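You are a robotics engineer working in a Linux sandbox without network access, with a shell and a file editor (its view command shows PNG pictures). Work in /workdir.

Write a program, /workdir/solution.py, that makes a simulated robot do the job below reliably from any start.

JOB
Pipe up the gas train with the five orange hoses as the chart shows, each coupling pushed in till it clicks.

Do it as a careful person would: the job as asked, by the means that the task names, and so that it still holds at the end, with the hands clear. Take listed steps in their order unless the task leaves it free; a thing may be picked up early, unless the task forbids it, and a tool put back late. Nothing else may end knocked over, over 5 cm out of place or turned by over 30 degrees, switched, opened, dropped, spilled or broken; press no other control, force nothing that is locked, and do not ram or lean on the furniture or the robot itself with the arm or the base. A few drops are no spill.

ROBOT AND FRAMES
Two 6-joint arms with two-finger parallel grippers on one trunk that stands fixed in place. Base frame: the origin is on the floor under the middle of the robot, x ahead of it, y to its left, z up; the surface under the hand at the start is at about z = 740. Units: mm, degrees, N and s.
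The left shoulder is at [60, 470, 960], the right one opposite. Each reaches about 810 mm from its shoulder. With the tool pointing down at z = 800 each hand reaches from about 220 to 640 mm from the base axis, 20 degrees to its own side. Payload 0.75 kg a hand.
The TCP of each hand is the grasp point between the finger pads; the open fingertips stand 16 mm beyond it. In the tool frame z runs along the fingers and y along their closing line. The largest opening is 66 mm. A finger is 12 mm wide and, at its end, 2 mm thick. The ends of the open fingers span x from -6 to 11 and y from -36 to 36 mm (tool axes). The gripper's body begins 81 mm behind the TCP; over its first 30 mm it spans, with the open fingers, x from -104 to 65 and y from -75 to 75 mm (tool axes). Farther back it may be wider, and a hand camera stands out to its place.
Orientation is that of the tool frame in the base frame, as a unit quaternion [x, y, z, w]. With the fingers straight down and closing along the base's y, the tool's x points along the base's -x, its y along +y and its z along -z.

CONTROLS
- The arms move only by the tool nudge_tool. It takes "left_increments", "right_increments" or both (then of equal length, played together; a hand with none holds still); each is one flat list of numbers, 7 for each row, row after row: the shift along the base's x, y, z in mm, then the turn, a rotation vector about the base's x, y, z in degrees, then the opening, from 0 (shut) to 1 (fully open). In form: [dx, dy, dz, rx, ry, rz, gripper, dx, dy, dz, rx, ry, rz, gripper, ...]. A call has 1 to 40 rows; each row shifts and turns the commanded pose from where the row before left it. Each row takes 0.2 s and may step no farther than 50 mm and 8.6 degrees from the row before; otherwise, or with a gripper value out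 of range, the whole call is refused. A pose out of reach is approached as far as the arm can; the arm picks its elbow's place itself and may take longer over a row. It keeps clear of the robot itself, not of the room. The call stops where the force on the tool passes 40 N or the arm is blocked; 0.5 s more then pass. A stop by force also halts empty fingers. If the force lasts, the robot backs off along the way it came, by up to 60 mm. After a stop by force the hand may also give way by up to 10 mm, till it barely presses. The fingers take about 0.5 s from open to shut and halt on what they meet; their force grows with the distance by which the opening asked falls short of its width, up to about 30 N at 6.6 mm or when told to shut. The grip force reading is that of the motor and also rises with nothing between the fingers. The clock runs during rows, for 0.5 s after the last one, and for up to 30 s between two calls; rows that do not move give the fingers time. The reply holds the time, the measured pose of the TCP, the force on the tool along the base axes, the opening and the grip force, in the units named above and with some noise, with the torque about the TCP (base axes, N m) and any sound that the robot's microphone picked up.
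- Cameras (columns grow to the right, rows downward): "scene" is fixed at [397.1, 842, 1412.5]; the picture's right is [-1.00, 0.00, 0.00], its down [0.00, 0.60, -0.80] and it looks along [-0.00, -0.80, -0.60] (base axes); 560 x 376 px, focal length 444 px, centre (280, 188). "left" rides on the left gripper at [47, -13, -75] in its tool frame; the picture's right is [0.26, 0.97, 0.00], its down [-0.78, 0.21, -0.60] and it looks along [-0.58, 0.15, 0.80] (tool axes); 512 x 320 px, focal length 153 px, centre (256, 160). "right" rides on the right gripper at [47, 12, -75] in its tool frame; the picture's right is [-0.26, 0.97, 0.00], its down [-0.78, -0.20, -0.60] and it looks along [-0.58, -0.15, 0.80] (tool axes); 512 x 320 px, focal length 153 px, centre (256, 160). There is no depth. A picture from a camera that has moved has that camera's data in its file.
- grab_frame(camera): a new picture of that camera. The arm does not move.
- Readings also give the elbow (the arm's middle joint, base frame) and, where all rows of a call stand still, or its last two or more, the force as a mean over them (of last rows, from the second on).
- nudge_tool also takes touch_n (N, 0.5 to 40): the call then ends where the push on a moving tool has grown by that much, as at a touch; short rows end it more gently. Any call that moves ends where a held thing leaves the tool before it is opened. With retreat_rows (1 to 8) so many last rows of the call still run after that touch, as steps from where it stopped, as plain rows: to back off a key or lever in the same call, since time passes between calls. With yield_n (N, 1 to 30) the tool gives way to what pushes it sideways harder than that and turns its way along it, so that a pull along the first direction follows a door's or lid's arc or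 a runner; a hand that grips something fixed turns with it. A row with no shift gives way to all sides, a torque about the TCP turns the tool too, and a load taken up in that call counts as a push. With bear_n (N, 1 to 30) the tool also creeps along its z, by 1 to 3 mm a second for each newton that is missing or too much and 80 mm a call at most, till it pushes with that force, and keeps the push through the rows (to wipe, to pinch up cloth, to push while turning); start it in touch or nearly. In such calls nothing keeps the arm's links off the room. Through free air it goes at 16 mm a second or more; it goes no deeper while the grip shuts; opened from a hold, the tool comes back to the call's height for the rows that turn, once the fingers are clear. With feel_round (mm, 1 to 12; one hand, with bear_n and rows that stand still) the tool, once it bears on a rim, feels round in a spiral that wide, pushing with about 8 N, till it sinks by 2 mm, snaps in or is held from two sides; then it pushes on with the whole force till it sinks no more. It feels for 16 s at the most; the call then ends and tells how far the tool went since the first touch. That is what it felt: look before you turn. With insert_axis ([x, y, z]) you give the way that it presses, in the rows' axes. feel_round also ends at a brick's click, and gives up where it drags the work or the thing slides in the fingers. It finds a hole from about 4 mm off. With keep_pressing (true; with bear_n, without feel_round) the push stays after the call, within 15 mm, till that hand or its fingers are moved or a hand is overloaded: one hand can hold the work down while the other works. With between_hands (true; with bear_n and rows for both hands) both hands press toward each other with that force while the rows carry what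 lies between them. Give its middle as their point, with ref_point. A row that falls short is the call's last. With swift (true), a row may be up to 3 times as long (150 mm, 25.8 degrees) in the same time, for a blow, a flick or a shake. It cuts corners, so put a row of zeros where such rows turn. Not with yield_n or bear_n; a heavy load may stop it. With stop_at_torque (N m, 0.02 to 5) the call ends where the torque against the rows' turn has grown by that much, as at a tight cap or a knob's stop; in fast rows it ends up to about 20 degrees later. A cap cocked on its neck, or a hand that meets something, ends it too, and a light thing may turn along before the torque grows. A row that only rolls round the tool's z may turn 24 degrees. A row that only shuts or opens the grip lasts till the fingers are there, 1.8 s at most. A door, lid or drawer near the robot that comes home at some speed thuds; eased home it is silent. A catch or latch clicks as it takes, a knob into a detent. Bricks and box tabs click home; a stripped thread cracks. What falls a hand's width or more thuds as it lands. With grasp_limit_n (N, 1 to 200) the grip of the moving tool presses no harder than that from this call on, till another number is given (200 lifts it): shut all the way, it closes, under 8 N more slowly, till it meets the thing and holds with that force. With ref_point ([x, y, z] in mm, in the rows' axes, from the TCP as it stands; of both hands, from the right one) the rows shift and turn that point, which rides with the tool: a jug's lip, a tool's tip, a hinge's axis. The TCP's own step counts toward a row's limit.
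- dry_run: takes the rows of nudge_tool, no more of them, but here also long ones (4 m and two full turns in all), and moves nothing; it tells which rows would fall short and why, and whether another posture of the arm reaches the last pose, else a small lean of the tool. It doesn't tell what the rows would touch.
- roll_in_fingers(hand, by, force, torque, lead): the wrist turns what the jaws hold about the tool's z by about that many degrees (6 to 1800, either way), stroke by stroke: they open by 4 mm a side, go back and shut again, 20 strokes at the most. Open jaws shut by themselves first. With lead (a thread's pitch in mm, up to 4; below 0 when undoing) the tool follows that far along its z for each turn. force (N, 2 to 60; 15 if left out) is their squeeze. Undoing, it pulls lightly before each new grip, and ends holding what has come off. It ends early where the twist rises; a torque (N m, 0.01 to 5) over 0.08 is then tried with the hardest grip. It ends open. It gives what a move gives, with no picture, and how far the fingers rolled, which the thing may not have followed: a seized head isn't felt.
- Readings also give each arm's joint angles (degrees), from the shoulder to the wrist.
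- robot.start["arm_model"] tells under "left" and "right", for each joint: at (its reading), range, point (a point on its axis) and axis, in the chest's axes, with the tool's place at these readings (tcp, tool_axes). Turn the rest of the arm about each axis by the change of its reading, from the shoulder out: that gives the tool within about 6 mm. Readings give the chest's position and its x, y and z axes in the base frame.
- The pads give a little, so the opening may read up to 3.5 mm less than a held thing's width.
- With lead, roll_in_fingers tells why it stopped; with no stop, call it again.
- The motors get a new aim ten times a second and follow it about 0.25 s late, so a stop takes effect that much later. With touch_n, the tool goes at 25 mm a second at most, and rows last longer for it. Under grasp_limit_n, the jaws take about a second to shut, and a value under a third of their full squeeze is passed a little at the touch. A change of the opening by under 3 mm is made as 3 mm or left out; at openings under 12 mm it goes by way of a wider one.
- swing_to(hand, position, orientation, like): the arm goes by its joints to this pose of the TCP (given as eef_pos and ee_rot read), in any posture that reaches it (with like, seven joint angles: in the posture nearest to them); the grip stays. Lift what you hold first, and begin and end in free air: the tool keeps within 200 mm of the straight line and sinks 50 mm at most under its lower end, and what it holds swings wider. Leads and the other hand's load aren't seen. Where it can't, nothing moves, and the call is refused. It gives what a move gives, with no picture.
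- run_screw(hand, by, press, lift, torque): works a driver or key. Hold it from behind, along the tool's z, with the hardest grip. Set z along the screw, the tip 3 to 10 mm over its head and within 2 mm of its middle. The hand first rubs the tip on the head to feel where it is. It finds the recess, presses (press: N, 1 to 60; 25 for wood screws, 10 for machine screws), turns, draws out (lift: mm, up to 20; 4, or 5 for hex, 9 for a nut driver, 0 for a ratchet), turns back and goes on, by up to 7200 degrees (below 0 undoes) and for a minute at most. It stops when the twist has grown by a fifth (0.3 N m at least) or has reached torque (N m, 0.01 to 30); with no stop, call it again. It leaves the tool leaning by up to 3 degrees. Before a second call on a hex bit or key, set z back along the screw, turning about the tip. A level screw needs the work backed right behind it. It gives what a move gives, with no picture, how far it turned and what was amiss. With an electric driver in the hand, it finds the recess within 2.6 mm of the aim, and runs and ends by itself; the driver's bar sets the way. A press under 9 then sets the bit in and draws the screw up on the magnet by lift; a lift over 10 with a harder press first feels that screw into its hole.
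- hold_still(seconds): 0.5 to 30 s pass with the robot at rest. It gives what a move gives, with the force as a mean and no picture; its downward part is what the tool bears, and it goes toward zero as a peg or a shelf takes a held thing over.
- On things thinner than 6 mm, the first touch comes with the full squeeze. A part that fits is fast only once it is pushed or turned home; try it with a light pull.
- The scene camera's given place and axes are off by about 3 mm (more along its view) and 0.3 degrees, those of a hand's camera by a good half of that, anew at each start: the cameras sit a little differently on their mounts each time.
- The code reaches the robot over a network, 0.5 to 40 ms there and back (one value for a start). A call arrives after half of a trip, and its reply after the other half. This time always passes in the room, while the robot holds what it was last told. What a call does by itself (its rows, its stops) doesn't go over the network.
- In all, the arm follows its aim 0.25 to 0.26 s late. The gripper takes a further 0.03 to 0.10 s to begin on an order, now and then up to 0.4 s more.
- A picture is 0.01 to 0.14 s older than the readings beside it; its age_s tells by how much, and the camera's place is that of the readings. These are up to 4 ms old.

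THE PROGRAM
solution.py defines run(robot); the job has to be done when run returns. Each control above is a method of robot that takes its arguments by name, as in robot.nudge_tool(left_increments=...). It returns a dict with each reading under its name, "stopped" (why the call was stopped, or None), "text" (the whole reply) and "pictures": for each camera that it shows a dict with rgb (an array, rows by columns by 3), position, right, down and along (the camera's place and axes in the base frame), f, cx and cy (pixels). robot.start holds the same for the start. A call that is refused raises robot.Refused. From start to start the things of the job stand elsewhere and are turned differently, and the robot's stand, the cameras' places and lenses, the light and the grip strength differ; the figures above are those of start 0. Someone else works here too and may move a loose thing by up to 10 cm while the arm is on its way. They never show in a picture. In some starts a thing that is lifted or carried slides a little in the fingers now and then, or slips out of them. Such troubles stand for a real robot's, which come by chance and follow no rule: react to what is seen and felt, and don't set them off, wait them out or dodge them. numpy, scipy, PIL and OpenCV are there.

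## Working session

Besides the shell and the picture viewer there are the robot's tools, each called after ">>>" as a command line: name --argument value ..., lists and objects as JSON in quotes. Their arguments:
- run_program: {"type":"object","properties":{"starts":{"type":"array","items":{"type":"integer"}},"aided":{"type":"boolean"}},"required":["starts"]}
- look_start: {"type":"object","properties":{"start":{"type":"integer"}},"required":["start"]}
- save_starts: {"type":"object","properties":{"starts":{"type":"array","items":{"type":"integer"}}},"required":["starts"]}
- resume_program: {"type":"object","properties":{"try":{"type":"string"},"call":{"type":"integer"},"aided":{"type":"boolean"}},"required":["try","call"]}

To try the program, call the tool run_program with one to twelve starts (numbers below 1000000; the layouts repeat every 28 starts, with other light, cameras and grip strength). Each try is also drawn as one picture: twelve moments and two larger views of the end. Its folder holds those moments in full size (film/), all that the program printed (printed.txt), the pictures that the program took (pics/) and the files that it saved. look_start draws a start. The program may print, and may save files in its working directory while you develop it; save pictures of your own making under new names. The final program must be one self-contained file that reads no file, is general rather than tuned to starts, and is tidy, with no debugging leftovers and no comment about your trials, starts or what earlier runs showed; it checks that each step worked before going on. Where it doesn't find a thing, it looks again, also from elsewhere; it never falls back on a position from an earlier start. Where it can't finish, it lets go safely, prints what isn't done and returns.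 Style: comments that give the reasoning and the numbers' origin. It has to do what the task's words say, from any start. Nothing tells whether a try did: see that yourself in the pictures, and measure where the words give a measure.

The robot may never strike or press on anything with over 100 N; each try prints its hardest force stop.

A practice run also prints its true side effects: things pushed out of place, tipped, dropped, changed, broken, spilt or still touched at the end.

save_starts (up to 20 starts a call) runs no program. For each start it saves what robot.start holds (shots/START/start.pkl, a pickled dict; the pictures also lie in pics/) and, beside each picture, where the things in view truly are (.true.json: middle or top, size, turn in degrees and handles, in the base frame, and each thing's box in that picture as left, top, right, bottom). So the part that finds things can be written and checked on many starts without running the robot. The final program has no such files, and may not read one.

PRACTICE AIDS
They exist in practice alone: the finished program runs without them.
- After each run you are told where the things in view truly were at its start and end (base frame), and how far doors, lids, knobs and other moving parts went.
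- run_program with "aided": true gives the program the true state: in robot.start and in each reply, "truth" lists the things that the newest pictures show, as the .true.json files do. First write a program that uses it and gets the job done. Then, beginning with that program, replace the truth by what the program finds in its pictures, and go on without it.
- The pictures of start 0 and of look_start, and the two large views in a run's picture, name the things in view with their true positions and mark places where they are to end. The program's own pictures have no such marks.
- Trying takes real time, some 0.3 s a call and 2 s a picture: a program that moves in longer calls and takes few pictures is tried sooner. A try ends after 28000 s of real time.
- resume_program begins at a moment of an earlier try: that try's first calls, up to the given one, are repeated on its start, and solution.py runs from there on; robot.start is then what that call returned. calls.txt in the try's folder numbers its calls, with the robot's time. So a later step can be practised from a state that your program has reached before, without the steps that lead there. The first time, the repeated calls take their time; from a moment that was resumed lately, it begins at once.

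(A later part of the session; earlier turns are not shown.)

```bash
cd /workdir && cat src/e_plan.py; cat src/f_job.py
```

```text
# ---------------------------------------------------------------- keeping clear

# The hand as spheres in tool axes (x, y, z, radius), from its given spans and its pictures: one
# finger with y counted from its pad, and the body: rail, the blocks on either side of it, the
# wrist, and the rail's two front edges. The room's sizes are measured in the pictures.
FINGER_SPHERES = np.array([[-3, 2.5, 13, 3], [6.5, 2.5, 13, 3], [-1, 4, 1, 5], [7, 4, 1, 5], [3, 8, -18, 11],
                           [2, 18, -50, 20]])
BODY_SPHERES = np.array([[0, 58, -96, 19], [0, -58, -96, 19], [0, 25, -96, 25], [0, -25, -96, 25], [48, 0, -92, 21],
                         [-82, 0, -102, 28], [-48, 0, -112, 22], [0, 0, -135, 36], [0, 0, -170, 34], [0, 0, -200, 34]]
                        + [[x, s * y, -87, 10] for x in (-18, 18) for s in (1, -1) for y in (33, 51, 69)])
PLATFORM_EDGE, PLATFORM_TOP = 185., 835.  # the stand that carries the arms
VESSEL_RADIUS, PLATE_HALF, PLATE_TOP = 35., np.array([44., 350.]), 747.
ARCH_FOOT, ARCH_TOP = 936., 1030.  # a finished hose rises straight, then arches over the ports between its own
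CHART_GAP = 90.  # nothing goes farther behind the rack than this: the chart stands there


def arm_spheres(side, q, width, held=None):
    """Centres (..., n, 3) and radii of spheres that cover forearm and hand, and a held coupling."""
    elbow, wrist, tcp, tool, _ = chain(side, q)
    finger = FINGER_SPHERES + [0, width / 2, 0, 0]
    hand = [finger, finger * [1, -1, 1, 1], BODY_SPHERES]
    if held is not None:
        hand.append(np.array([[*held.centre, 9], [*held.centre + held.axis * (TIP - 4), 4]]))
    hand = np.vstack(hand)
    centres = tcp[..., None, :] + hand[:, :3] @ np.swapaxes(tool, -1, -2)
    forearm = wrist[..., None, :] + np.array([[.2], [.4], [.6]]) * (elbow - wrist)[..., None, :]
    return np.concatenate([centres, forearm], -2), np.r_[hand[:, 3], [30] * 3]


def beyond(*excess):
    """The distance from a box or cylinder, given how far a point is past each of its faces."""
    excess = np.array(np.broadcast_arrays(*excess))
    return norm(np.maximum(excess, 0), axis=0) + np.minimum(excess.max(0), 0)


class Room:
    """What the arms have to keep clear of."""

    def __init__(self, calibration):
        self.calibration, self.plugged = calibration, set()
        self.hose = np.zeros((0, 3))  # points along a hose that hangs from the rack
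        self.random = np.random.default_rng(0)

    def local(self, points):
        """World points in the rack's frame."""
        origin, axes = self.calibration.rack()
        return (points - origin) @ axes

    def port(self, name):
        """The middle of a socket's mouth."""
        origin, axes = self.calibration.rack()
        return origin + axes @ PORTS[name]

    def distance(self, points):
        """From the stand, the rack and the finished hoses."""
        x, y, z = np.moveaxis(self.local(points), -1, 0)
        across = y - (2.5 - np.clip(np.round(2.5 - y / PITCH), 0, 5)) * PITCH
        gaps = [beyond(points[..., 0] - PLATFORM_EDGE, z - PLATFORM_TOP), CHART_GAP - x,
                beyond(np.hypot(points[..., 0] - 60, abs(points[..., 1]) - 470) - 75, z - 1000),
                beyond(abs(x) - PLATE_HALF[0], abs(y) - PLATE_HALF[1], z - PLATE_TOP),
                beyond(np.hypot(x, across) - VESSEL_RADIUS, z - 825),
                beyond(abs(x) - HEAD_HALF[0], abs(across) - HEAD_HALF[1], z - SOCKET_TOP + RING_HEIGHT)]
        for name in self.plugged:
            gaps.append(beyond(np.hypot(x, y - PORTS[name][1]) - NUT_CORNER, z - ARCH_FOOT))
        for pair in PAIRS:
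            if self.plugged >= set(pair):  # an arch counts as a wall, since a hand that gets into one is hooked
                low, high = sorted(PORTS[name][1] for name in pair)
                gaps.append(beyond(abs(x) - HOSE_RADIUS, low - y, y - high, ARCH_FOOT - z, z - ARCH_TOP))
        return np.min(gaps, 0)

    def clearance(self, side, q, width, held=None, travelling=False, mind_hose=True):
        """The least gap for joint angles (..., 6). The fingertips may touch the table, and a held
        coupling's own hose is no obstacle, except when travelling, which also shuns the space of
        the finished hoses above the rack and the other arm's side."""
        centres, radii = arm_spheres(side, q, width, held)
        floor = TABLE + np.select([radii > 12, radii < 6], [10, 0 if travelling else -14], 0)
        gaps = np.minimum(self.distance(centres), centres[..., 2] - floor)
        if mind_hose and len(self.hose):
            hose = norm(centres[..., None, :] - self.hose, axis=-1).min(-1) - HOSE_RADIUS
            gaps = np.minimum(gaps, hose + np.where(radii < 12, 0 if travelling else 100, 0))
        if travelling:  # other things may stand on the table beyond the rack's ends
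            x, y, z = np.moveaxis(self.local(centres), -1, 0)
            gaps = np.min([gaps, beyond(-x - 22, abs(y) - 340, z - ARCH_TOP), beyond(520 - abs(y), z - 830),
                           centres[..., 1] * OUTWARD[side] + 290], 0)
            # Stretched out, or with its wrist over the shoulder, the arm cannot follow rows.
            reach = norm((chain(side, q)[1] - SHOULDER[side])[..., :2], axis=-1)
            return np.min([(gaps - radii).min(-1), (q[..., 2] - 22 * DEG) * 60, reach - 90], 0)
        return (gaps - radii).min(-1)

    def route(self, side, start, goal, width, held=None, extra=None, mind_hose=True):
        """The shortest clear joint path, straight or bent through one or two places; None if none.
        Near its ends it need be no clearer than they are. extra(paths) may add to their cost."""
        share = np.linspace(0, 1, 24)[:, None]
        bends = np.array([4 * share * (1 - share), np.sin(2 * np.pi * share) / 2, np.sin(np.pi * share)**.5])
        ends = self.clearance(side, np.array([start, goal]), width, held, True, mind_hose) - 1
        need = np.minimum(14, np.minimum(ends[0] + 70 * share, ends[1] + 70 * (1 - share))[:, 0])
        best, best_cost = np.zeros((3, 6)), np.inf
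        for spread in (0, 10, 20, 20, 10, 5, 30, 15, 8, 4):
            count = 60 if spread else 1
            shapes = best + self.random.normal(0, spread * DEG, (count, 3, 6)) * [.7, .7, .7, 1, 1, .5] * .6
            paths = start + share * (goal - start) + np.einsum("kso,nkj->nsj", bends, shapes)
            paths = np.clip(paths, JOINT_LOW, JOINT_HIGH)
            paths[:, [0, -1]] = start, goal
            short = np.maximum(need - self.clearance(side, paths, width, held, True, mind_hose), 0).sum(1)
            penalty = 30 * short + (extra(paths) if extra else 0)
            cost = path_length(side, paths) + penalty
            k = cost.argmin()
            if cost[k] < best_cost:
                best, best_cost, path, clear, flawless = shapes[k], cost[k], paths[k], short[k] < 8, penalty[k] < 1
            if flawless and spread in (0, 5):
                break
        return path[1:] if clear else None


def path_length(side, paths):
    """The TCP's way in mm, with 100 mm added for each radian that the tool turns."""
    tcp, tool = forward(side, paths)
    turned = norm(np.diff(tool, axis=-3), axis=(-1, -2)) / np.sqrt(2)
    return (norm(np.diff(tcp, axis=-2), axis=-1) + 100 * turned).sum(-1)


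# ---------------------------------------------------------------- choosing grasps

# Openings at which the fingers hold a nut (14 mm over flats, 16 over corners); the pads give 3.5 mm at most.
NUT_WIDTHS = 10., 17.5
AJAR, LOOSE = .44, .36  # openings to take a coupling and to let it go beside its neighbour
CORNER = np.array([9.5, 0, 16])  # the fingertip's corner on the camera's side
BACK_OFF = 45.  # how far the hand stops short of a grasp, to look


def in_hand(slant, lying=True):
    """A held coupling in tool axes. It slants from the fingers toward the camera, which so sees it
    side-on and the socket past it. The fingertip's corner stays 5 mm short of the nut's face, or it
    would land on the socket's ring. A lying nut can be taken only as deep as the table allows."""
    axis, normal = np.array([np.sin(slant), 0, np.cos(slant)]), np.array([-np.cos(slant), 0, np.sin(slant)])
    depth = NUT_FLAT - 1.5 if lying else NUT_FLAT
    centre = CORNER - 5.5 * axis - (depth - 15.5 * np.cos(slant) * lying) * normal
    return Coupling(centre, axis, np.array([0, 1., 0]))


def holding(held, centre, axis, closing):
    """The TCP and tool axes that put a held coupling at centre along axis, the fingers closing
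    as nearly as can be along closing."""
    closing = unit(closing - axis * (closing @ axis))
    pads = unit(np.array([0, 1., 0]) - held.axis * held.axis[1])
    tool = np.c_[np.cross(closing, axis), closing, axis] @ np.array([np.cross(pads, held.axis), pads, held.axis])
    return centre - tool @ held.centre, tool


def posture_cost(q):
    """Small for a posture with room to correct in: off the joint limits, elbow and wrist bent."""
    margin = np.minimum(q - JOINT_LOW, JOINT_HIGH - q).min()
    return 2 * sum(max(1 - room / (enough * DEG), 0)
                   for room, enough in ((margin, 15), (q[2] - CRANK, 45), (abs(q[4]), 30)))


def stays_bent(q, other):
    """Whether the wrist keeps well off straight between two near postures."""
    return (abs(other - q).max() < 45 * DEG and q[4] * other[4] > 0
            and min(abs(q[4]), abs(other[4])) > STRAIGHT + 4 * DEG)


class Grasp(NamedTuple):
    """One arm's way of holding a coupling where it is."""
    cost: float
    side: str
    q: np.ndarray
    held: Coupling  # in tool axes


def grasps(room, side, coupling):
    """Each way that this arm can take the coupling, best first."""
    if coupling.lying:
        across = unit(np.cross(coupling.axis, UP))
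        ways = [(turn(coupling.axis * roll * DEG) @ across, abs(roll) / 8) for roll in (0, 10, -10, 20, -20, 30, -30)]
    else:
        ways = [(turn(coupling.axis * roll * DEG) @ coupling.frame[:, 0], 0) for roll in range(0, 360, 15)]
    options, backs = [], []
    for slant in (60, 72, 48, 82):
        held = in_hand(slant * DEG, coupling.lying)
        for closing, cost in ways:
            tcp, tool = holding(held, coupling.centre, coupling.axis, closing)
            for q in inverse(side, tcp, tool):
                back = [b for b in inverse(side, tcp - tool[:, 2] * BACK_OFF, tool) if stays_bent(q, b)]
                if back:
                    options.append(Grasp(cost + abs(slant - 62) / 15 + posture_cost(q), side, q, held))
                    backs.append([q, back[0]])
    gaps = room.clearance(side, np.array(backs), AJAR * OPENING).min(1) if options else []
    return sorted([option._replace(cost=option.cost + max(7 - gap, 0) / 3)
                   for option, gap in zip(options, gaps) if gap > 1], key=lambda option: option.cost)


def seats(room, side, held, port):
    """Costs, joint angles and azimuths of the ways that this arm can hold the coupling over the port."""
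    rows, top = [], room.port(port)
    for azimuth in np.arange(-70, 71, 10) * DEG:
        tcp, tool = holding(held, top + UP * NUT_HALF, -UP, heading(azimuth + 90 * DEG))
        for q in inverse(side, tcp, tool):
            for above in inverse(side, tcp + UP * 20, tool):
                if stays_bent(q, above):
                    rows.append([posture_cost(q) + (azimuth / (70 * DEG))**2, azimuth, *q, *above])
    rows = np.array(rows).reshape(-1, 14)
    gaps = room.clearance(side, rows[:, 2:8], LOOSE * OPENING)
    rows, gaps = rows[gaps > 1.5], gaps[gaps > 1.5]
    return rows[:, 0] + np.maximum(7 - gaps, 0) / 3, rows[:, 8:], rows[:, 1]


def best_seat(options, q, trail=None):
    """The cost and joint angles of the seat that is best reached from q. If the hose is to hang
    toward the azimuth trail, the hand has to come from another side."""
    costs, joints, azimuths = options
    if not len(costs):
        return np.inf, None
    costs = costs + abs(joints - q) @ [.2, .2, .2, .45, .45, .45]
    if trail is not None:
        costs = costs + np.maximum(abs(wrapped(trail - azimuths)) - 95 * DEG, 0) / (20 * DEG)
    return costs.min(), joints[costs.argmin()]


class Move(NamedTuple):
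    """One coupling's way into a port, or to a place of rest."""
    cost: float = np.inf
    coupling: Coupling = None
    grasp: Grasp = None
    port: str = None
    trail: float = None  # the azimuth in which the hose is to hang from the port
    rest: Grasp = None
    bare: bool = False  # the "coupling" is a stretch of bare hose
    height: float = 0.  # how far over the place of rest it has to be carried


def cheapest(moves):
    return min(moves, key=lambda move: move.cost, default=Move())


class Planner:
    """Weighs the moves that are open with the room as it is now."""
    TRAIL = 138 * DEG  # a first end's hose should hang in front of the rack, beside the hand

    def __init__(self, room, whim=0.):
        self.room, self.known, self.whim = room, {}, whim  # whim: chance costs, so as not to repeat what failed

    def once(self, key, compute):
        """Keep a result for the life of this planner."""
            self.known[key] = compute()

    def grasps(self, coupling):
        """The better grasps of both arms."""
        return self.once(coupling, lambda: [grasp for side in SHOULDER
                                            for grasp in grasps(self.room, side, coupling)[:40]])

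    def move(self, coupling, port, trail=None):
        """The best way to take the coupling into the port with one grasp."""
        best = Move()
        for grasp in self.grasps(coupling):
            options = self.once((grasp.side, port, *grasp.held.centre),
                                lambda: seats(self.room, grasp.side, grasp.held, port))
            cost = grasp.cost + best_seat(options, grasp.q, trail)[0] + self.whim * self.room.random.random()
            if cost < best.cost:
                best = Move(cost, coupling, grasp, port, trail)
        return best

    def relay(self, coupling, places):
        """The best way to set the coupling down at one of the places, which are given as couplings,
        each with the cost of going on from there."""
        moves = [Move(grasp.cost + rest.cost + onward + .5 * abs(grasp.q - rest.q).sum(), coupling, grasp, rest=rest)
                 for place, onward in places for rest in self.grasps(place) for grasp in self.grasps(coupling)
                 if rest.side == grasp.side and rest.held.axis @ grasp.held.axis > .999]
        return cheapest(moves)

    def last_move(self, end, anchor, port):
        """The best way on with a hose's loose end: into its port, or else round to the rack's front."""
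        move = self.move(end, port)
        if move.cost > 8:
            places = [hanging(self.room.port(anchor), azimuth * DEG)[1] for azimuth in range(125, 240, 10)]
            detour = self.relay(end, [(place, 2 * self.move(place, port).cost + 4) for place in places])
            move = cheapest([move, detour])
        return move

    def draw_out(self, anchor, port):
        """The best way to take the hanging hose by its middle and hang it out to the rack's front."""
        hangs = [hanging(self.room.port(anchor), azimuth * DEG) for azimuth in range(135, 230, 15)]
        moves = [self.relay(Coupling(*stretch(self.room.hose, length)),
                            [(Coupling(*stretch(curve, length)),
                              self.move(end, port).cost + self.whim * self.room.random.random())
                             for curve, end in hangs])
                 for length in (180., 210., 240.)]
        return cheapest(moves)._replace(bare=True)

    def first_move(self, coupling, pair):
        """The best way to begin a pair with this coupling, with an eye on the hose's other end. The hose
        has to hang to the side to which it lies: it cannot swing past the hand, nor past the rack."""
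        moves, lie = [], azimuth_of(-coupling.axis)
        trail = np.copysign(self.TRAIL, lie)
        for port, other in (pair, pair[::-1]):
            later = self.once((port, trail), lambda: self.move(hanging(self.room.port(port), trail)[1], other).cost)
            move = self.move(coupling, port, trail)
            moves.append(move._replace(cost=move.cost + later + 4 * np.cos(lie)**2))
        return cheapest(moves)

    def pull_off(self, coupling, crossing):
        """The best way to draw a hose off the rack, which it crosses at that point, and lay it on the
        table, short of the other things that stand beyond the rack's ends."""
        ways = [heading(azimuth * DEG) for azimuth in (115, 122, 129, -115, -122, -129)]
        places = [Coupling(crossing * [1, 1, 0] + way * (SPAN + 70) + UP * (TABLE + NUT_FLAT), way) for way in ways]
        return self.relay(coupling, [(place, 3 * norm(place.axis - coupling.axis)) for place in places
                                     if abs(self.room.local(place.centre)[1]) < 500])._replace(height=200.)

    def begin(self, hoses, pairs):
        """Share out the hoses among the pairs so that all first moves are easy; returns the easiest."""
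        table = [[cheapest(move._replace(cost=move.cost + c.trouble)
                           for c in hose.ends for move in [self.first_move(c, pair)])
                  for hose in hoses] + [Move()] * len(pairs) for pair in pairs]
        rows, columns = linear_sum_assignment([[min(move.cost, 40) for move in row] for row in table])
        move = cheapest(table[i][j] for i, j in zip(rows, columns))
        if move.grasp is None:  # what is left lies out of reach of the hand that would have to plug it
            places = [Coupling(np.array([x, y, TABLE + NUT_FLAT]), np.array([0, way, 0.]))
                      for x in (300., 370.) for way in (1, -1) for y in (0, way * 70)]
            places = [(place, min(self.first_move(place, pair).cost for pair in pairs)) for place in places]
            move = cheapest(self.relay(c, [(place, onward + c.trouble + 3 * norm(place.axis - c.axis))
                                           for place, onward in places]) for hose in hoses for c in hose.ends)
        return move


def hanging(top, azimuth):
    """The curve and free coupling of a hose that is plugged in at top only. As seen in the
    pictures, it arches 100 mm over the socket and stands on its tip some 205 mm away."""
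    end = Coupling(top * [1, 1, 0] + heading(azimuth) * 205 + UP * (TABLE + 23), heading(azimuth) * .35 - UP * .937)
    u = np.linspace(0, 1, 30)[:, None]
    knots = [top + UP * 30, top + UP * 170, end.centre - end.axis * 200, end.centre - end.axis * 20]
    return sum(k * w * u**n * (1 - u)**(3 - n) for n, (k, w) in enumerate(zip(knots, (1, 3, 3, 1)))), end


# ---------------------------------------------------------------- moving and looking

class Trouble(Exception):
    """A step did not work; the job looks again and goes on from what it sees."""


class Body:
    """Both arms and the cameras. One arm works at a time, while the other waits at its side."""

    def __init__(self, robot):
        self.robot, self.calibration = robot, Calibration(robot.start)
        self.room = Room(self.calibration)
        self.arms = {side: Arm(robot, side, self.calibration) for side in SHOULDER}
        self.arm = self.arms["right"]

    def picture(self, arm):
        """A hand's view, placed by its joints alone."""
        view = View(self.robot.grab_frame(camera=arm.side)["pictures"][arm.side])
        self.calibration.adopt(view, arm.side, arm.read, arm.width)
        return view

    def look(self):
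        """The working hand's view, lined up with the rack where that shows."""
        view = self.picture(self.arm)
        view.pinned = self.calibration.update(view, self.room.plugged)
        note("view", eye=view.eye, axes=view.axes, pinned=view.pinned, clear=view.clear > .5, rack=self.calibration.rack(), q=self.arm.q) #D
        return view

    def scene(self):
        """The fixed camera's view, lined up with the rack."""
        view = View(self.robot.grab_frame(camera="scene")["pictures"]["scene"])
        origin, axes = self.calibration.rack()
        doubt = np.diag([6] * 3 + [.3 * DEG] * 3)**2  # its own 3 mm and 0.3 degrees, and the arms' few mm
        x = fit_edges([view], RackModel(self.room.plugged), origin, axes, view.eye, doubt,
                      [(9, 4), (6, 2.5), (4, 1.5), (3, .8)])[0]
        view.eye, view.axes = view.eye - x[:3], turn(-x[3:]) @ view.axes
        note("view", eye=view.eye, axes=view.axes, pinned=True, clear=view.clear > .5, rack=self.calibration.rack()) #D
        return view

    def travel(self, goal, held=None, extra=None, **options):
        """Take the working arm to these joint angles, round what is in the way."""
        arm = self.arm
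        width = max(arm.width, options.get("grip", 0) * OPENING)
        for _ in range(3):
            routes = (self.room.route(arm.side, arm.q, goal, width, held, extra, mind_hose)
                      for mind_hose in (True, True, False))  # at worst a hanging hose may be brushed aside
            path = next((path for path in routes if path is not None), None)
            if path is None:
                raise Trouble("there is no clear way")
            if arm.go(path, **options):
                return
            if arm.stopped:  # else the arm has only fallen behind its rows, and may go on from there
                break
        raise Trouble("the arm was stopped on its way")

    def posture(self, side, tcp, azimuth, pitch):
        """Joint angles that put the empty hand there (angles in degrees), or None."""
        options = [q for q in inverse(side, np.array(tcp, float), pointing(azimuth * DEG, pitch * DEG))
                   if self.room.clearance(side, q, OPENING, travelling=True) > 8]
        return min(options, key=lambda q: abs(q - self.arms[side].q).sum() + abs(q[3]), default=None)

    def park(self):
        """Take the working arm up and to its own side, out of the other's way."""
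        s = OUTWARD[self.arm.side]
        for place in ([310, s * 400, 1070], [260, s * 430, 1130]):
            q = self.posture(self.arm.side, place, -s * 30, 20)
            if q is not None:
                return self.travel(q, grip=1., pace=45.)

    def use(self, side):
        """Make this the working arm."""
        if side != self.arm.side:
            self.park()
            self.arm = self.arms[side]
        return self.arm

    def looks_from(self, stations, sides=None):
        """A view from each station (place, azimuth, pitch) that an arm can get to."""
        views = []
        for station in stations:
            for side in sides or sorted(self.arms, key=lambda side: side != self.arm.side):
                q = self.posture(side, *station)
                if q is not None:
                    self.use(side)
                    self.travel(q, grip=1., pace=45.)
                    views.append(self.look())
                    break
        return views

    def close_up(self, point):
        """Up to two near views of a point, from sides at least 50 degrees apart."""
        views, taken = [], []
        for azimuth in sorted(range(-90, 91, 15), key=lambda a: abs(abs(a) - 30) + self.room.random.uniform(0, 10)):
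            if len(views) < 2 and all(abs(azimuth - other) >= 50 for other in taken):
                for distance, pitch in ((90, 50), (110, 35), (130, 15)):
                    place = point - pointing(azimuth * DEG, pitch * DEG)[:, 2] * distance
                    new = self.looks_from([(place, azimuth, pitch)])
                    if new:
                        views, taken = views + new, taken + [azimuth]
                        break
        return views

    def calibrate(self):
        """Find the rack, then look at it from varied postures till both arms know where they are."""
        for height, pitch in ((1080, 22), (1130, 10), (1040, 35)):
            views = []
            for side in sorted(self.arms, key=lambda side: -OUTWARD[side] * self.arms[side].pose()[0][1]):
                arm, s = self.arms[side], OUTWARD[side]
                options = inverse(side, np.array([320, s * 230, height]), pointing(-s * 15 * DEG, pitch * DEG))
                arm.swing(min(options, key=lambda q: abs(q - arm.read).sum()))
                views.append(self.picture(arm))
            scene = View(self.robot.grab_frame(camera="scene")["pictures"]["scene"])
            self.calibration.begin(*find_rack(views + [scene]))
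            if all([self.calibration.update(view) for view in views]):
                break
            print("rack not found", self.calibration.rack(), [v.fit for v in views]) #D
        else:
            raise Trouble("the rack was not found")
        for side, s in OUTWARD.items():
            x, y = self.calibration.rack()[0][:2]
            views = self.looks_from([([x - 150, y + s * 290, 980], -s * 40, 30), ([x - 90, s * 170, 935], s * 10, 55),
                                     ([x - 170, s * 110, 1010], s * 15, 22)], [side])
            print("rack", self.calibration.rack()[0], [np.round(v.fit, 2).tolist() for v in views]) #D
            if sum(view.pinned for view in views) < 2:
                raise Trouble("the rack does not show as expected")
```

```bash
cd /workdir && grep -n -E 'found|MOVE|closed|Looking|true pick' runs/032_start18161/out.txt | cut -c1-260 | sed -n 1,90p; ls runs/032_start18161 runs/032_start18161/pics | head -30
```

```text
3:[28] found [(0.93, [([369.0, 187.0, 752.0], 0.94, 0.0), ([325.0, -173.0, 752.0], 0.84, 0.0)]), (0.87, [([256.0, -249.0, 747.0], 0.87, 2.0), ([279.0, 114.0, 747.0], 0.87, 2.0)]), (0.84, [([220.0, 430.0, 747.0], 0.82, 0.0)]), (0.95, [([384.0, 45.0, 753.0], 0.8
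4:[28] MOVE TRAP IN  left cost 2.5 [384.4  45.  753.4] [-0.2 -1.  -0.1] 138 [-43.8  42.6  88.  -35.   40.  -97.7]
6:[30]       true pick [384.0, 40.0, 747.0] seen-true [2.6 4.3 0. ] tilt true 90 seen 90
8:[32]       true pick [384.0, 40.0, 747.0] seen-true [2.6 4.3 0. ] tilt true 90 seen 90
10:[34]       true pick [384.0, 40.0, 747.0] seen-true [2.5 4.1 0. ] tilt true 90 seen 90
11:[36]    closed 14.5 [ 5.9 -0.1 13.9] slant 59.7
34:[72] MOVE NITROGEN OUT  left cost 0.4 [383.4 302.5 762. ] [-0.3  0.2 -0.9] None [ -45.9   26.2  139.1  112.4   38.4 -143.1]
36:[77]       true pick [385.0, 299.0, 763.0] seen-true [-2.8  2.9 -0.5] tilt true 21 seen 20
38:[79]       true pick [385.0, 299.0, 763.0] seen-true [-3.3  3.2  0.1] tilt true 21 seen 20
40:[82]       true pick [385.0, 299.0, 763.0] seen-true [-3.6  3.1  0.1] tilt true 21 seen 21
41:[83]    closed 12.8 [7.9 0.3 7. ] slant 60.9
62:[116] found [(0.93, [([368.0, 187.0, 750.0], 0.93, 0.0), ([325.0, -173.0, 749.0], 0.92, 0.0)]), (0.94, [([358.0, 414.0, 747.0], 0.88, 0.0), ([329.0, 51.0, 749.0], 0.84, 2.9)]), (0.86, [([256.0, -249.0, 747.0], 0.87, 0.0), ([277.0, 114.0, 747.0], 0.83, 0.0)]
63:[116] MOVE FLASK OUT  right cost 2.7 [277.4 114.  747.1] [ 0.1  1.  -0. ] -138 [ 66.3  51.4  72.3  18.8  30.3 146.3]
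65:[118]       true pick [277.0, 113.0, 747.0] seen-true [0.5 1.8 0. ] tilt true 90 seen 90
67:[120]       true pick [277.0, 113.0, 747.0] seen-true [0.7 1.2 0. ] tilt true 90 seen 90
69:[122]       true pick [277.0, 113.0, 747.0] seen-true [0.5 1.3 0. ] tilt true 90 seen 90
70:[124]    closed 14.5 [ 5.1 -0.2 12.6] slant 60.0
93:[163] MOVE BUBBLER IN  right cost 0.6 [ 375.2 -389.9  760.8] [-0.3 -0.2 -0.9] None [ 45.1  35.2 129.3 -73.7  59.6 137.7]
95:[165]       true pick [366.0, -394.0, 763.0] seen-true [ 8.5  4.2 -0.7] tilt true 21 seen 21
97:[167]       true pick [366.0, -394.0, 763.0] seen-true [ 8.2  4.4 -0.3] tilt true 21 seen 21
99:[170]       true pick [366.0, -394.0, 763.0] seen-true [ 8.2  4.5 -1. ] tilt true 21 seen 21
100:[171]    closed 14.2 [9.5 0.4 7.7] slant 60.5
121:[201] found [(0.93, [([368.0, 187.0, 750.0], 0.93, 0.0), ([325.0, -171.0, 751.0], 0.92, 0.0)]), (0.94, [([358.0, 414.0, 747.0], 0.89, 0.0), ([329.0, 53.0, 750.0], 0.87, 2.2)]), (0.84, [([218.0, 430.0, 747.0], 0.82, 0.0)])]
122:[201] MOVE DRYER OUT  left cost 2.9 [368.  187.  749.7] [ 0.1  1.  -0.1] -138 [-48.1  37.8  95.   12.   56.6  41.5]
124:[203]       true pick [369.0, 184.0, 747.0] seen-true [-2.4  2.7  0. ] tilt true 90 seen 90
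126:[205]       true pick [369.0, 184.0, 747.0] seen-true [-2.5  2.7  0. ] tilt true 90 seen 90
128:[208]       true pick [369.0, 184.0, 747.0] seen-true [-2.4  2.8  0. ] tilt true 90 seen 90
130:[210]       true pick [369.0, 184.0, 747.0] seen-true [-2.3  2.8  0. ] tilt true 90 seen 90
131:[212]    closed 14.5 [ 4.9  0.4 10.6] slant 72.1
154:[252] MOVE FLASK IN  right cost 0.5 [ 384.9 -172.6  763.2] [-0.2 -0.2 -0.9] None [ 56.3  30.8 122.3  82.7 -31.8 -55. ]
156:[257]       true pick [381.0, -178.0, 763.0] seen-true [3.4 5.7 0. ] tilt true 21 seen 19
158:[259]       true pick [381.0, -178.0, 763.0] seen-true [3.4 5.8 0.2] tilt true 21 seen 18
160:[261]       true pick [381.0, -178.0, 763.0] seen-true [2.7 5.9 0.2] tilt true 21 seen 19
161:[262]    closed 12.8 [8.2 0.3 7.3] slant 60.4
183:[297] found [(0.94, [([358.0, 415.0, 747.0], 0.89, 0.0), ([329.0, 53.0, 748.0], 0.85, 0.0)]), (0.84, [([218.0, 430.0, 747.0], 0.83, 0.0)]), (0.58, [([578.0, -86.0, 796.0], 0.42, 16.3)]), (0.38, [([555.0, 27.0, 822.0], 0.42, 19.2)]), (0.89, [([571.0, -201.0
184:[297] MOVE TRAP OUT  left cost 2.9 [329.1  52.6 748. ] [-0.1 -1.  -0.1] 138 [-49.1  36.6 102.1 -40.4  29.1 -99.8]
186:[299]       true pick [329.0, 49.0, 747.0] seen-true [1.5 3.4 0. ] tilt true 90 seen 90
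188:[301]       true pick [329.0, 49.0, 747.0] seen-true [1.8 3.6 0. ] tilt true 90 seen 90
190:[303]       true pick [329.0, 49.0, 747.0] seen-true [1.8 3.5 0. ] tilt true 90 seen 90
191:[305]    closed 14.5 [ 5.6  0.7 13.2] slant 60.4
214:[338] MOVE WASHER IN  left cost 0.7 [356.8 232.1 763.1] [-0.3  0.2 -0.9] None [-50.2  23.4 137.2 -60.2 -26.   35.1]
216:[343]       true pick [358.0, 229.0, 763.0] seen-true [-2.4  1.9 -0.2] tilt true 21 seen 22
218:[345]       true pick [358.0, 229.0, 763.0] seen-true [-2.1  2.2 -0.1] tilt true 21 seen 21
220:[347]       true pick [358.0, 229.0, 763.0] seen-true [-2.1  2.6 -0. ] tilt true 21 seen 20
221:[348]    closed 12.6 [ 7.6 -0.8  6.8] slant 58.7
251:[396] found [(0.84, [([217.0, 431.0, 747.0], 0.82, 0.0), ([241.0, 70.0, 750.0], 0.36, 2.0)]), (0.4, [([561.0, 21.0, 822.0], 0.32, 19.5)]), (0.9, [([575.0, -207.0, 804.0], 0.31, 14.4)])]
252:[396] MOVE WASHER OUT  left cost 6.4 [240.8  69.8 750.4] [ 0.2 -0.9 -0.3] 138 [ -59.9   31.6  107.2  -20.5   35.4 -149. ]
254:[399]       true pick [237.0, 65.0, 747.0] seen-true [1.3 2.2 0. ] tilt true 90 seen 90
256:[401]       true pick [237.0, 65.0, 747.0] seen-true [1.7 2.3 0. ] tilt true 90 seen 90
258:[404]       true pick [237.0, 65.0, 747.0] seen-true [1.7 1.9 0. ] tilt true 90 seen 90
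260:[407]       true pick [237.0, 65.0, 747.0] seen-true [1.7 2.1 0. ] tilt true 90 seen 90
261:[411]    closed 0.0 [ 7.6  2.4 25.2] slant 62.8
262:[411] Looking again: the nut is not between the fingers
263:[422] found [(0.84, [([237.0, 60.0, 747.0], 0.87, 2.0), ([218.0, 423.0, 747.0], 0.82, 0.0)]), (0.67, [([556.0, -96.0, 824.0], 0.44, 14.8)])]
264:[422] MOVE WASHER OUT  left cost 8.0 [236.5  59.5 746.7] [ 0.  -1.  -0.1] 138 [ -61.5   37.1   97.   -14.3   47.8 -144.9]
266:[425]       true pick [236.0, 58.0, 747.0] seen-true [0.4 2.6 0. ] tilt true 90 seen 90
268:[427]       true pick [236.0, 58.0, 747.0] seen-true [0.9 2.3 0. ] tilt true 90 seen 90
270:[432]       true pick [236.0, 58.0, 747.0] seen-true [1.1 1.8 0. ] tilt true 90 seen 90
272:[435]       true pick [236.0, 58.0, 747.0] seen-true [0.9 2.4 0. ] tilt true 90 seen 90
273:[439]    closed 0.0 [ 8.1 -7.7 17.7] slant 83.3
274:[439] Looking again: the nut is not between the fingers
275:[450] found [(0.84, [([223.0, 57.0, 747.0], 0.85, 2.0), ([219.0, 423.0, 747.0], 0.81, 0.0)])]
276:[450] MOVE DRYER IN  left cost 8.3 [218.6 422.9 746.8] [-0.1  1.  -0.1] -138 [-23.1  18.8 142.2   5.8  42.7  62.2]
278:[453]       true pick [222.0, 419.0, 747.0] seen-true [-4.2  0.9  0. ] tilt true 90 seen 90
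280:[455]       true pick [222.0, 419.0, 747.0] seen-true [-4.3  0.6  0. ] tilt true 90 seen 90
282:[459]       true pick [222.0, 419.0, 747.0] seen-true [-4.4  0.6  0. ] tilt true 90 seen 90
284:[462]       true pick [222.0, 419.0, 747.0] seen-true [-4.4  0.7  0. ] tilt true 90 seen 90
285:[466]    closed 0.0 [-5.3  8.2 27.1] slant 70.8
286:[466] Looking again: the nut is not between the fingers
287:[477] found [(0.72, [([219.0, 422.0, 747.0], 0.82, 2.4)]), (0.46, [([572.0, -88.0, 796.0], 0.4, 18.2)]), (0.58, [([556.0, 36.0, 816.0], 0.31, 16.9)])]
288:[477] MOVE WASHER OUT  left cost 11.2 [218.5 422.5 746.6] [-0.1  1.  -0.1] -138 [-31.5  23.1 138.5  13.9  49.5  48.6]
290:[480]       true pick [222.0, 419.0, 747.0] seen-true [-4.4  0.4  0. ] tilt true 90 seen 90
292:[482]       true pick [222.0, 419.0, 747.0] seen-true [-4.5  0.2  0. ] tilt true 90 seen 90
294:[486]       true pick [222.0, 419.0, 747.0] seen-true [-4.7  0.3  0. ] tilt true 90 seen 90
296:[489]       true pick [222.0, 419.0, 747.0] seen-true [-4.7  0.3  0. ] tilt true 90 seen 90
297:[493]    closed 0.0 [-7.8  5.5 26.4] slant 58.9
298:[493] Looking again: the nut is not between the fingers
299:[504] found [(0.77, [([219.0, 422.0, 747.0], 0.82, 4.0)])]
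300:[504] MOVE WASHER OUT  left cost 12.5 [218.5 422.  746.9] [-0.1  1.  -0.1] -138 [-27.6  27.4 133.    8.8  56.9  59.5]
302:[507]       true pick [222.0, 419.0, 747.0] seen-true [-4.5  0.8  0. ] tilt true 90 seen 90
304:[509]       true pick [222.0, 419.0, 747.0] seen-true [-4.5  0.3  0. ] tilt true 90 seen 90
306:[512]       true pick [222.0, 419.0, 747.0] seen-true [-4.4  0.5  0. ] tilt true 90 seen 90
308:[515]       true pick [222.0, 419.0, 747.0] seen-true [-4.5  0.3  0. ] tilt true 90 seen 90
309:[519]    closed 0.0 [-6.4 10.  26.8] slant 59.4
310:[519] Looking again: the nut is not between the fingers
311:[530] found [(0.77, [([218.0, 422.0, 747.0], 0.83, 6.0)]), (0.78, [([576.0, -90.0, 792.0], 0.42, 13.7)])]
312:[530] MOVE WASHER OUT  left cost 14.6 [218.3 422.4 746.9] [-0.   1.  -0.1] -138 [-29.   27.8 133.   10.2  57.2  59. ]
314:[533]       true pick [222.0, 419.0, 747.0] seen-true [-4.5  0.5  0. ] tilt true 90 seen 90
316:[535]       true pick [222.0, 419.0, 747.0] seen-true [-4.4  0.2  0. ] tilt true 90 seen 90
318:[539]       true pick [222.0, 419.0, 747.0] seen-true [-4.5  0.6  0. ] tilt true 90 seen 90
runs/032_start18161:
calls.txt
film
film.png
log.pkl
out.txt
pics
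printed.txt
solution.py

runs/032_start18161/pics:
000_left.json
000_left.png
000_right.json
000_right.png
000_scene.json
000_scene.png
002_left.json
002_left.png
004_right.json
004_right.png
005_scene.json
005_scene.png
008_left.json
008_left.png
011_left.json
011_left.png
013_left.json
013_left.png
017_right.json
```

```bash
cd /workdir && cat tmp/t38.py; python tmp/t38.py 032_start18161 396 413; python tmp/t38.py 032_start18161 477 495; cat src/d_arm.py
```

```text
exec(open('/workdir/tmp/lib.py').read())
run,a,b=sys.argv[1],int(sys.argv[2]),int(sys.argv[3])
for l in loadlog(run):
    if 'call' in l and a<=l['n']<=b and l['call']!='grab_frame':
        r=l['r'];B=l['before'];s=B['side'];rows=np.array(l['kw'].get(s+'_increments',[0]*7)).reshape(-1,7)
        extra=[t for t in r['text'].splitlines() if not any(k in t for k in ('left_','right_','time','chest','stops so far'))]
        print(l['n'],l['call'][:5],s[0],len(rows),'d',rows[:,:3].sum(0).round(0),'pos',r[s+'_eef_pos'],'F',r.get(s+'_mean force',r[s+'_ft_force']),'w',r[s+'_grip_width'],'q',np.delete(r[s+'_joint angles'],2).round(0),' '.join(extra)[:150])
397 nudge r 9 d [ -66. -186.   24.] pos [301.3, -398.5, 1070.0] F [3.1, 1.1, 1.9] w 65.5 q [  9. -32. 120.  10.  76. -24.] right joints allow a turn about the tool's z of: [200.0, -150.0]
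398 nudge l 23 d [ -68. -324. -260.] pos [242.0, 78.0, 809.6] F [-2.02, 4.4, 1.09] w 28.6 q [ 60.  25. 108.  18.  40. 148.] left joints allow a turn about the tool's z of: [320.0, -20.0]
400 nudge l 8 d [ -1.   6. -43.] pos [241.8, 77.4, 771.2] F [0.9, -1.6, 1.9] w 28.6 q [ 55.  28. 119.  63.  24.  91.] left joints allow a turn about the tool's z of: [260.0, -30.0]
402 nudge l 2 d [-3. -9. -9.] pos [241.7, 78.6, 767.3] F [-0.8, 1.3, 2.0] w 28.6 q [ 55.  29. 119.  64.  24.  91.] left hand out of reach, approached as far as the arm can: row 1 (row 1: the arm would meet the robot's body; short by 10.0 mm and 1.0 degrees) left jo
403 nudge l 2 d [-1.  1. -6.] pos [241.7, 78.6, 767.3] F [-1.1, 1.0, 1.9] w 28.6 q [ 55.  29. 119.  64.  24.  91.] left hand out of reach, approached as far as the arm can: row 1 (row 1: the arm would meet the robot's body; short by 6.0 mm and 1.0 degrees) left joi
405 nudge l 2 d [-0. -0.  0.] pos [242.6, 76.8, 767.9] F [0.5, -0.7, 1.1] w 28.6 q [ 55.  29. 119.  65.  24.  90.] left joints allow a turn about the tool's z of: [0.0, -20.0]
406 nudge l 2 d [ 1. -1.  0.] pos [242.5, 76.9, 767.8] F [-0.4, 0.6, 3.0] w 28.6 q [ 55.  29. 119.  65.  24.  90.] left joints allow a turn about the tool's z of: [0.0, -20.0]
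408 nudge l 2 d [-3.  5. -3.] pos [242.4, 77.0, 767.7] F [0.4, -0.8, 1.6] w 28.6 q [ 55.  29. 119.  65.  24.  90.] left hand out of reach, approached as far as the arm can: row 1 (row 1: the arm would meet the robot's body; short by 6.0 mm and 1.0 degrees) left joi
409 nudge l 2 d [-0. -0. -0.] pos [242.4, 77.0, 767.6] F [0.4, 0.6, 2.3] w 28.6 q [ 55.  29. 119.  65.  24.  90.] left joints allow a turn about the tool's z of: [0.0, -20.0]
410 nudge l 2 d [ 2. -3.  9.] pos [241.6, 80.9, 766.1] F [-0.1, 1.7, -2.6] w 28.6 q [ 55.  29. 119.  61.  24.  93.] left joints allow a turn about the tool's z of: [270.0, -30.0]
411 nudge l 4 d [0. 0. 0.] pos [241.5, 78.5, 769.4] F [-1.01, 1.97, -0.97] w 0.0 q [ 55.  29. 118.  60.  25.  94.] left joints allow a turn about the tool's z of: [270.0, -30.0]
412 nudge l 4 d [0. 0. 0.] pos [242.4, 78.3, 769.6] F [-0.24, 0.63, -1.36] w 28.9 q [ 55.  29. 118.  60.  24.  94.] left joints allow a turn about the tool's z of: [270.0, -30.0]
413 nudge l 5 d [11. 29. 65.] pos [253.6, 100.6, 834.9] F [2.4, -4.0, -2.6] w 28.9 q [ 52.  17. 120.  47.  32. 106.] left joints allow a turn about the tool's z of: [280.0, -70.0]
478 nudge r 9 d [ -92. -183.   37.] pos [301.5, -397.8, 1070.4] F [2.7, 1.1, 2.7] w 65.5 q [  9. -32. 119.  10.  76. -24.] right joints allow a turn about the tool's z of: [200.0, -150.0]
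479 nudge l 14 d [ -74.   -6. -277.] pos [242.7, 389.6, 809.9] F [0.75, -0.08, 1.67] w 28.9 q [ 34.  14. 134. -11.  61. -54.] left joints allow a turn about the tool's z of: [120.0, -230.0]
481 nudge l 4 d [-15.  11. -32.] pos [228.2, 400.2, 777.7] F [1.0, -0.5, 2.0] w 28.9 q [ 36.  21. 135. -14.  57. -48.] left joints allow a turn about the tool's z of: [120.0, -220.0]
483 nudge l 2 d [ -2.   6. -10.] pos [226.0, 404.4, 767.8] F [1.4, -1.3, 2.9] w 28.9 q [ 35.  23. 136. -15.  54. -48.] left joints allow a turn about the tool's z of: [120.0, -220.0]
484 nudge l 2 d [-1. -1.  0.] pos [225.3, 404.8, 767.4] F [0.1, 0.7, 2.1] w 28.9 q [ 35.  23. 136. -15.  54. -48.] left joints allow a turn about the tool's z of: [30.0, -220.0]
485 nudge l 2 d [ 1. -0. -0.] pos [225.2, 404.8, 767.4] F [-0.5, 0.1, 1.4] w 28.9 q [ 35.  23. 136. -15.  54. -48.] left joints allow a turn about the tool's z of: [120.0, -220.0]
487 nudge l 2 d [ 1. -0. -0.] pos [225.4, 405.1, 766.9] F [1.6, -0.6, 0.1] w 28.9 q [ 35.  23. 136. -15.  54. -48.] left joints allow a turn about the tool's z of: [120.0, -220.0]
488 nudge l 2 d [-1.  0. -0.] pos [224.7, 405.3, 767.2] F [-0.5, 0.1, 0.7] w 28.9 q [ 35.  23. 136. -15.  54. -47.] left joints allow a turn about the tool's z of: [20.0, -220.0]
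490 nudge l 2 d [-0. -0.  0.] pos [224.7, 405.3, 767.2] F [0.4, 0.1, 0.3] w 28.9 q [ 35.  23. 136. -15.  54. -47.] left joints allow a turn about the tool's z of: [20.0, -220.0]
491 nudge l 2 d [ 0. -1. -0.] pos [224.3, 405.2, 767.0] F [-0.9, 2.1, 2.0] w 28.9 q [ 36.  23. 136. -15.  54. -48.] left joints allow a turn about the tool's z of: [120.0, -220.0]
492 nudge l 2 d [1. 2. 8.] pos [223.7, 406.8, 772.2] F [2.1, -1.2, -3.5] w 28.9 q [ 36.  22. 136. -16.  56. -48.] left joints allow a turn about the tool's z of: [120.0, -220.0]
493 nudge l 4 d [0. 0. 0.] pos [223.5, 406.9, 772.5] F [1.65, -0.38, -3.52] w 0.0 q [ 36.  22. 136. -16.  56. -47.] left joints allow a turn about the tool's z of: [120.0, -220.0]
494 nudge l 4 d [0. 0. 0.] pos [224.4, 406.4, 773.3] F [2.49, -1.23, -3.23] w 28.9 q [ 36.  22. 136. -16.  56. -47.] left joints allow a turn about the tool's z of: [120.0, -220.0]
495 nudge l 5 d [ 20. -26.  64.] pos [242.1, 384.5, 835.9] F [-0.1, 0.0, -3.7] w 28.9 q [ 37.  12. 131. -13.  70. -50.] left joints allow a turn about the tool's z of: [120.0, -220.0]


# ---------------------------------------------------------------- arm control

# The joints' servo stiffness in N m per radian, from pressing on a fixed thing.
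STIFFNESS = np.array([100., 150., 160., 25., 60., 10.])
# How far an aim has to lead a joint: against the load (per N m), and against friction, which
# has a fixed part and one that grows with the load. Fitted to the readings of free moves.
SAG = np.array([0, .145, .15, 1., .5, 0]) * DEG
FRICTION = np.array([.2, .05, 0, .17, .15, .25]) * DEG
LOAD_FRICTION = np.array([0, .09, .11, 0, 0, 0]) * DEG
OPENING = 66.
RESISTED = 20.  # a force reading above this is more than the joints' friction (15 N or so)
STRAIGHT = 8 * DEG  # with the wrist straighter than this, the robot may lose track of rows


def loads(side, q):
    """The torque of the arm's weight on each joint in N m, taking the links as four point masses."""
    elbow, wrist, _, tool, axes = chain(side, q)
    pivots = np.array([SHOULDER[side], SHOULDER[side], elbow, wrist, wrist, wrist])
    masses = [(.8, (SHOULDER[side] + elbow) / 2, 2), (.7, (elbow + wrist) / 2, 3), (.3, wrist, 4),
              (.75, wrist + tool[:, 2] * 80, 6)]
    return sum(9.8e-3 * kg * (np.cross(UP, at - pivots) * axes).sum(1) * (np.arange(6) < joints)
               for kg, at, joints in masses)


class Arm:
    """One arm, steered in joint space. q is in true angles; read and aim are in the motors' angles."""

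    def __init__(self, robot, side, calibration):
        self.robot, self.side, self.calibration, self.grip = robot, side, calibration, 1.
        self.learnt = {1: np.zeros(6), -1: np.zeros(6)}  # further lead needed, by the way a joint moves
        self.heard, self.descending = "", np.zeros(6)
        self.take(robot.start)
        self.aim = self.read.copy()

    @property
    def q(self):
        return self.read + self.calibration.offsets(self.side)

    @property
    def clicked(self):
        return "snap" in self.heard or "click" in self.heard

    def pose(self):
        """The TCP and the tool's axes."""
        return forward(self.side, self.q)

    def at(self, point):
        """Where a point given in tool axes is."""
        tcp, tool = self.pose()
        return tcp + tool @ point

    def take(self, reply):
        """Keep a reply's readings. The pose is read more finely than the joint angles."""
        side, self.stopped = self.side, reply.get("stopped")
        q = np.array(reply[side + "_joint angles"])[[0, 1, 3, 4, 5, 6]] * DEG * JOINT_SIGN[side]
        tool = Rotation.from_quat(reply[side + "_ee_rot"]).as_matrix()
        self.read = follow(side, q, np.array(reply[side + "_eef_pos"]), tool, 30.)
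        self.width, self.squeeze = reply[side + "_grip_width"], reply[side + "_finger_force"]
        self.force = np.array(reply.get(side + "_mean force", reply[side + "_ft_force"]))
        self.heard += " ".join(row for row in reply.get("text", "").splitlines() if row.startswith("heard"))

    def swing(self, aim):
        """Go to an aim by the robot's own joint move. This also makes the commanded pose known exactly."""
        tcp, tool = forward(self.side, aim)
        like = np.insert(aim * JOINT_SIGN[self.side] / DEG, 2, 0)
        self.take(self.robot.swing_to(hand=self.side, position=tcp.tolist(), like=like.tolist(),
                                      orientation=Rotation.from_matrix(tool).as_quat().tolist()))
        self.aim = self.read.copy() if self.stopped else aim
        return not self.stopped

    def send(self, aims, grip=None, rest=1, pace=35., lag=30., **options):
        """Play joint aims as rows of at most pace mm, then rest. False if the call was stopped, or
        if the hand ends more than lag mm off: rows that the arm cannot follow end a call silently."""
        self.grip = self.grip if grip is None else grip
        corners = np.array([self.aim, *aims])
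        dense = np.vstack([corners[:1]] + [np.linspace(a, b, 3 + int(abs(b - a).max() / DEG))[1:]
                                           for a, b in zip(corners, corners[1:])])
        tcp, tool = forward(self.side, dense)
        # A row may turn the tool by 8.6 degrees; 7 leaves a margin, and no joint is asked for over 9.
        effort = np.max([norm(np.diff(tcp, axis=0), axis=1) / pace, abs(np.diff(dense, axis=0)).max(1) / (9 * DEG),
                         norm(turn_of(tool[1:] @ tool[:-1].transpose(0, 2, 1)), axis=1) / (7 * DEG)], 0)
        effort = np.r_[0, np.cumsum(effort + 1e-6)]
        marks = np.r_[np.linspace(0, effort[-1], int(effort[-1]) + 2), [effort[-1]] * rest]
        steps = np.stack([np.interp(marks, effort, joint) for joint in dense.T], 1)
        tcp, tool = forward(self.side, steps)
        rows = np.c_[np.diff(tcp, axis=0), turn_of(tool[1:] @ tool[:-1].transpose(0, 2, 1)) / DEG,
                     np.full(len(steps) - 1, self.grip)]
        for first in range(0, len(rows), 40):
            part = rows[first:first + 40]
            reply = self.robot.nudge_tool(**{self.side + "_increments": part.ravel().tolist()}, **options)
            self.take(reply)
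            self.aim = steps[first + len(part)]
            due, due_tool = forward(self.side, self.aim - self.lead(self.read, 0))
            at, at_tool = forward(self.side, self.read)
            behind = norm(due - at) + 100 * norm(turn_of(due_tool @ at_tool.T))
            if self.stopped or "now the measured" in reply["text"] or behind > lag:
                print("STOP", self.side, self.stopped, [r for r in reply["text"].splitlines() if "stop" in r], due - at) #D
                stopped, self.aim = self.stopped or norm(self.force) > RESISTED, self.read.copy()
                self.swing(self.read + self.lead(self.read, 0))  # the commanded pose is no longer known
                self.stopped = stopped
                return False
        return True

    def fingers(self, grip):
        """Open or shut, and give the fingers time."""
        return self.send([self.aim], grip, rest=3)

    def lead(self, read, way):
        """How far the aims must be ahead for joints that move in these ways (1, -1, or 0 at rest)."""
        torque = loads(self.side, read)
        return (-SAG * torque + way * (FRICTION + LOAD_FRICTION * abs(torque))
                + (1 + way) / 2 * self.learnt[1] + (1 - way) / 2 * self.learnt[-1])

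    def go(self, path, learn=.6, **options):
        """Follow a joint path, leading each joint by its lag, and learn the lags from the result."""
        kept, way, last, turned = self.aim - self.read, np.zeros(6), self.read, self.read
        aims = []
        for q in path - self.calibration.offsets(self.side):
            now = np.where(abs(q - last) * LEVER > .15, np.sign(q - last), 0)
            turned = np.where((now != 0) & (now != way), last, turned)
            way, last = np.where(now != 0, now, way), np.where(now != 0, q, last)
            aims.append(last + np.where(way != 0, self.lead(last, way), kept))
        while aims:  # by rows, but past a straight wrist by short joint moves
            bend = np.array([self.aim, *aims])[:, 4]
            straight = (np.minimum(bend[1:], bend[:-1]) < STRAIGHT) & (np.maximum(bend[1:], bend[:-1]) > -STRAIGHT)
            count = min(np.argmax(np.r_[straight != straight[0], True]), 5 if straight[0] else len(aims))
            if not (self.swing(aims[count - 1]) if straight[0] else self.send(aims[:count], **options)):
                return False
            aims = aims[count:]
        if straight[0] and not self.send([self.aim], **options):
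            return False
        moved = (self.read - turned) * way * LEVER > .25
        for s, learnt in self.learnt.items():
            learnt += learn * (way == s) * np.where(moved, last - self.read, s * .15 * DEG)
            np.clip(learnt, -.8 * DEG, .8 * DEG, out=learnt)
        return True

    def move(self, goal, tool=None, point=np.zeros(3), within=None, **options):
        """Take a point of the tool straight to the goal; with within, correct till it is that near."""
        tool, miss = self.pose()[1] if tool is None else tool, np.inf
        for _ in range(4 if within else 1):
            learnt = {way: lead.copy() for way, lead in self.learnt.items()}
            if not self.go(line(self.side, self.q, goal, tool, point), **options):
                return False
            miss, before = norm(self.at(point) - goal), miss
            if miss > max(before - .3, 3):  # something is in the way, which teaches nothing about the joints
                self.learnt = learnt
                break
            if within and miss < within:
                break
        return True

    def poise(self, goal, tool, point):
        """Bring a point to the goal from above, each joint arriving the way it turns in a descent.
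        Friction then holds them all back alike, so that this repeats well and lower() goes straight."""
        for _ in range(3):
            q, above = [follow(self.side, self.q, goal + UP * rise, tool, 3., point) for rise in (0, 4)]
            back = np.sign(above - q + .02 * DEG) * .25 * DEG  # the waist stands still, so it may go either way
            if not self.go(np.array([above + back, q]), learn=.9, pace=8.):
                return False
            if norm((self.at(point) - goal)[:2]) < .5:
                break
        self.descending = self.aim - self.read
        return True

    def lower(self, goal, tool, point, push=0., **options):
        """After poise(): aim a point at the goal, and so far past it that the soft joints push down."""
        q = follow(self.side, self.q, goal, tool, 3., point)
        torque = jacobian(self.side, q, goal)[2] * -push / 1000
        aim = q - self.calibration.offsets(self.side) + self.descending + torque / STIFFNESS
        return self.send([aim], **{"pace": 4., "rest": 2, "lag": np.inf, **options})
```

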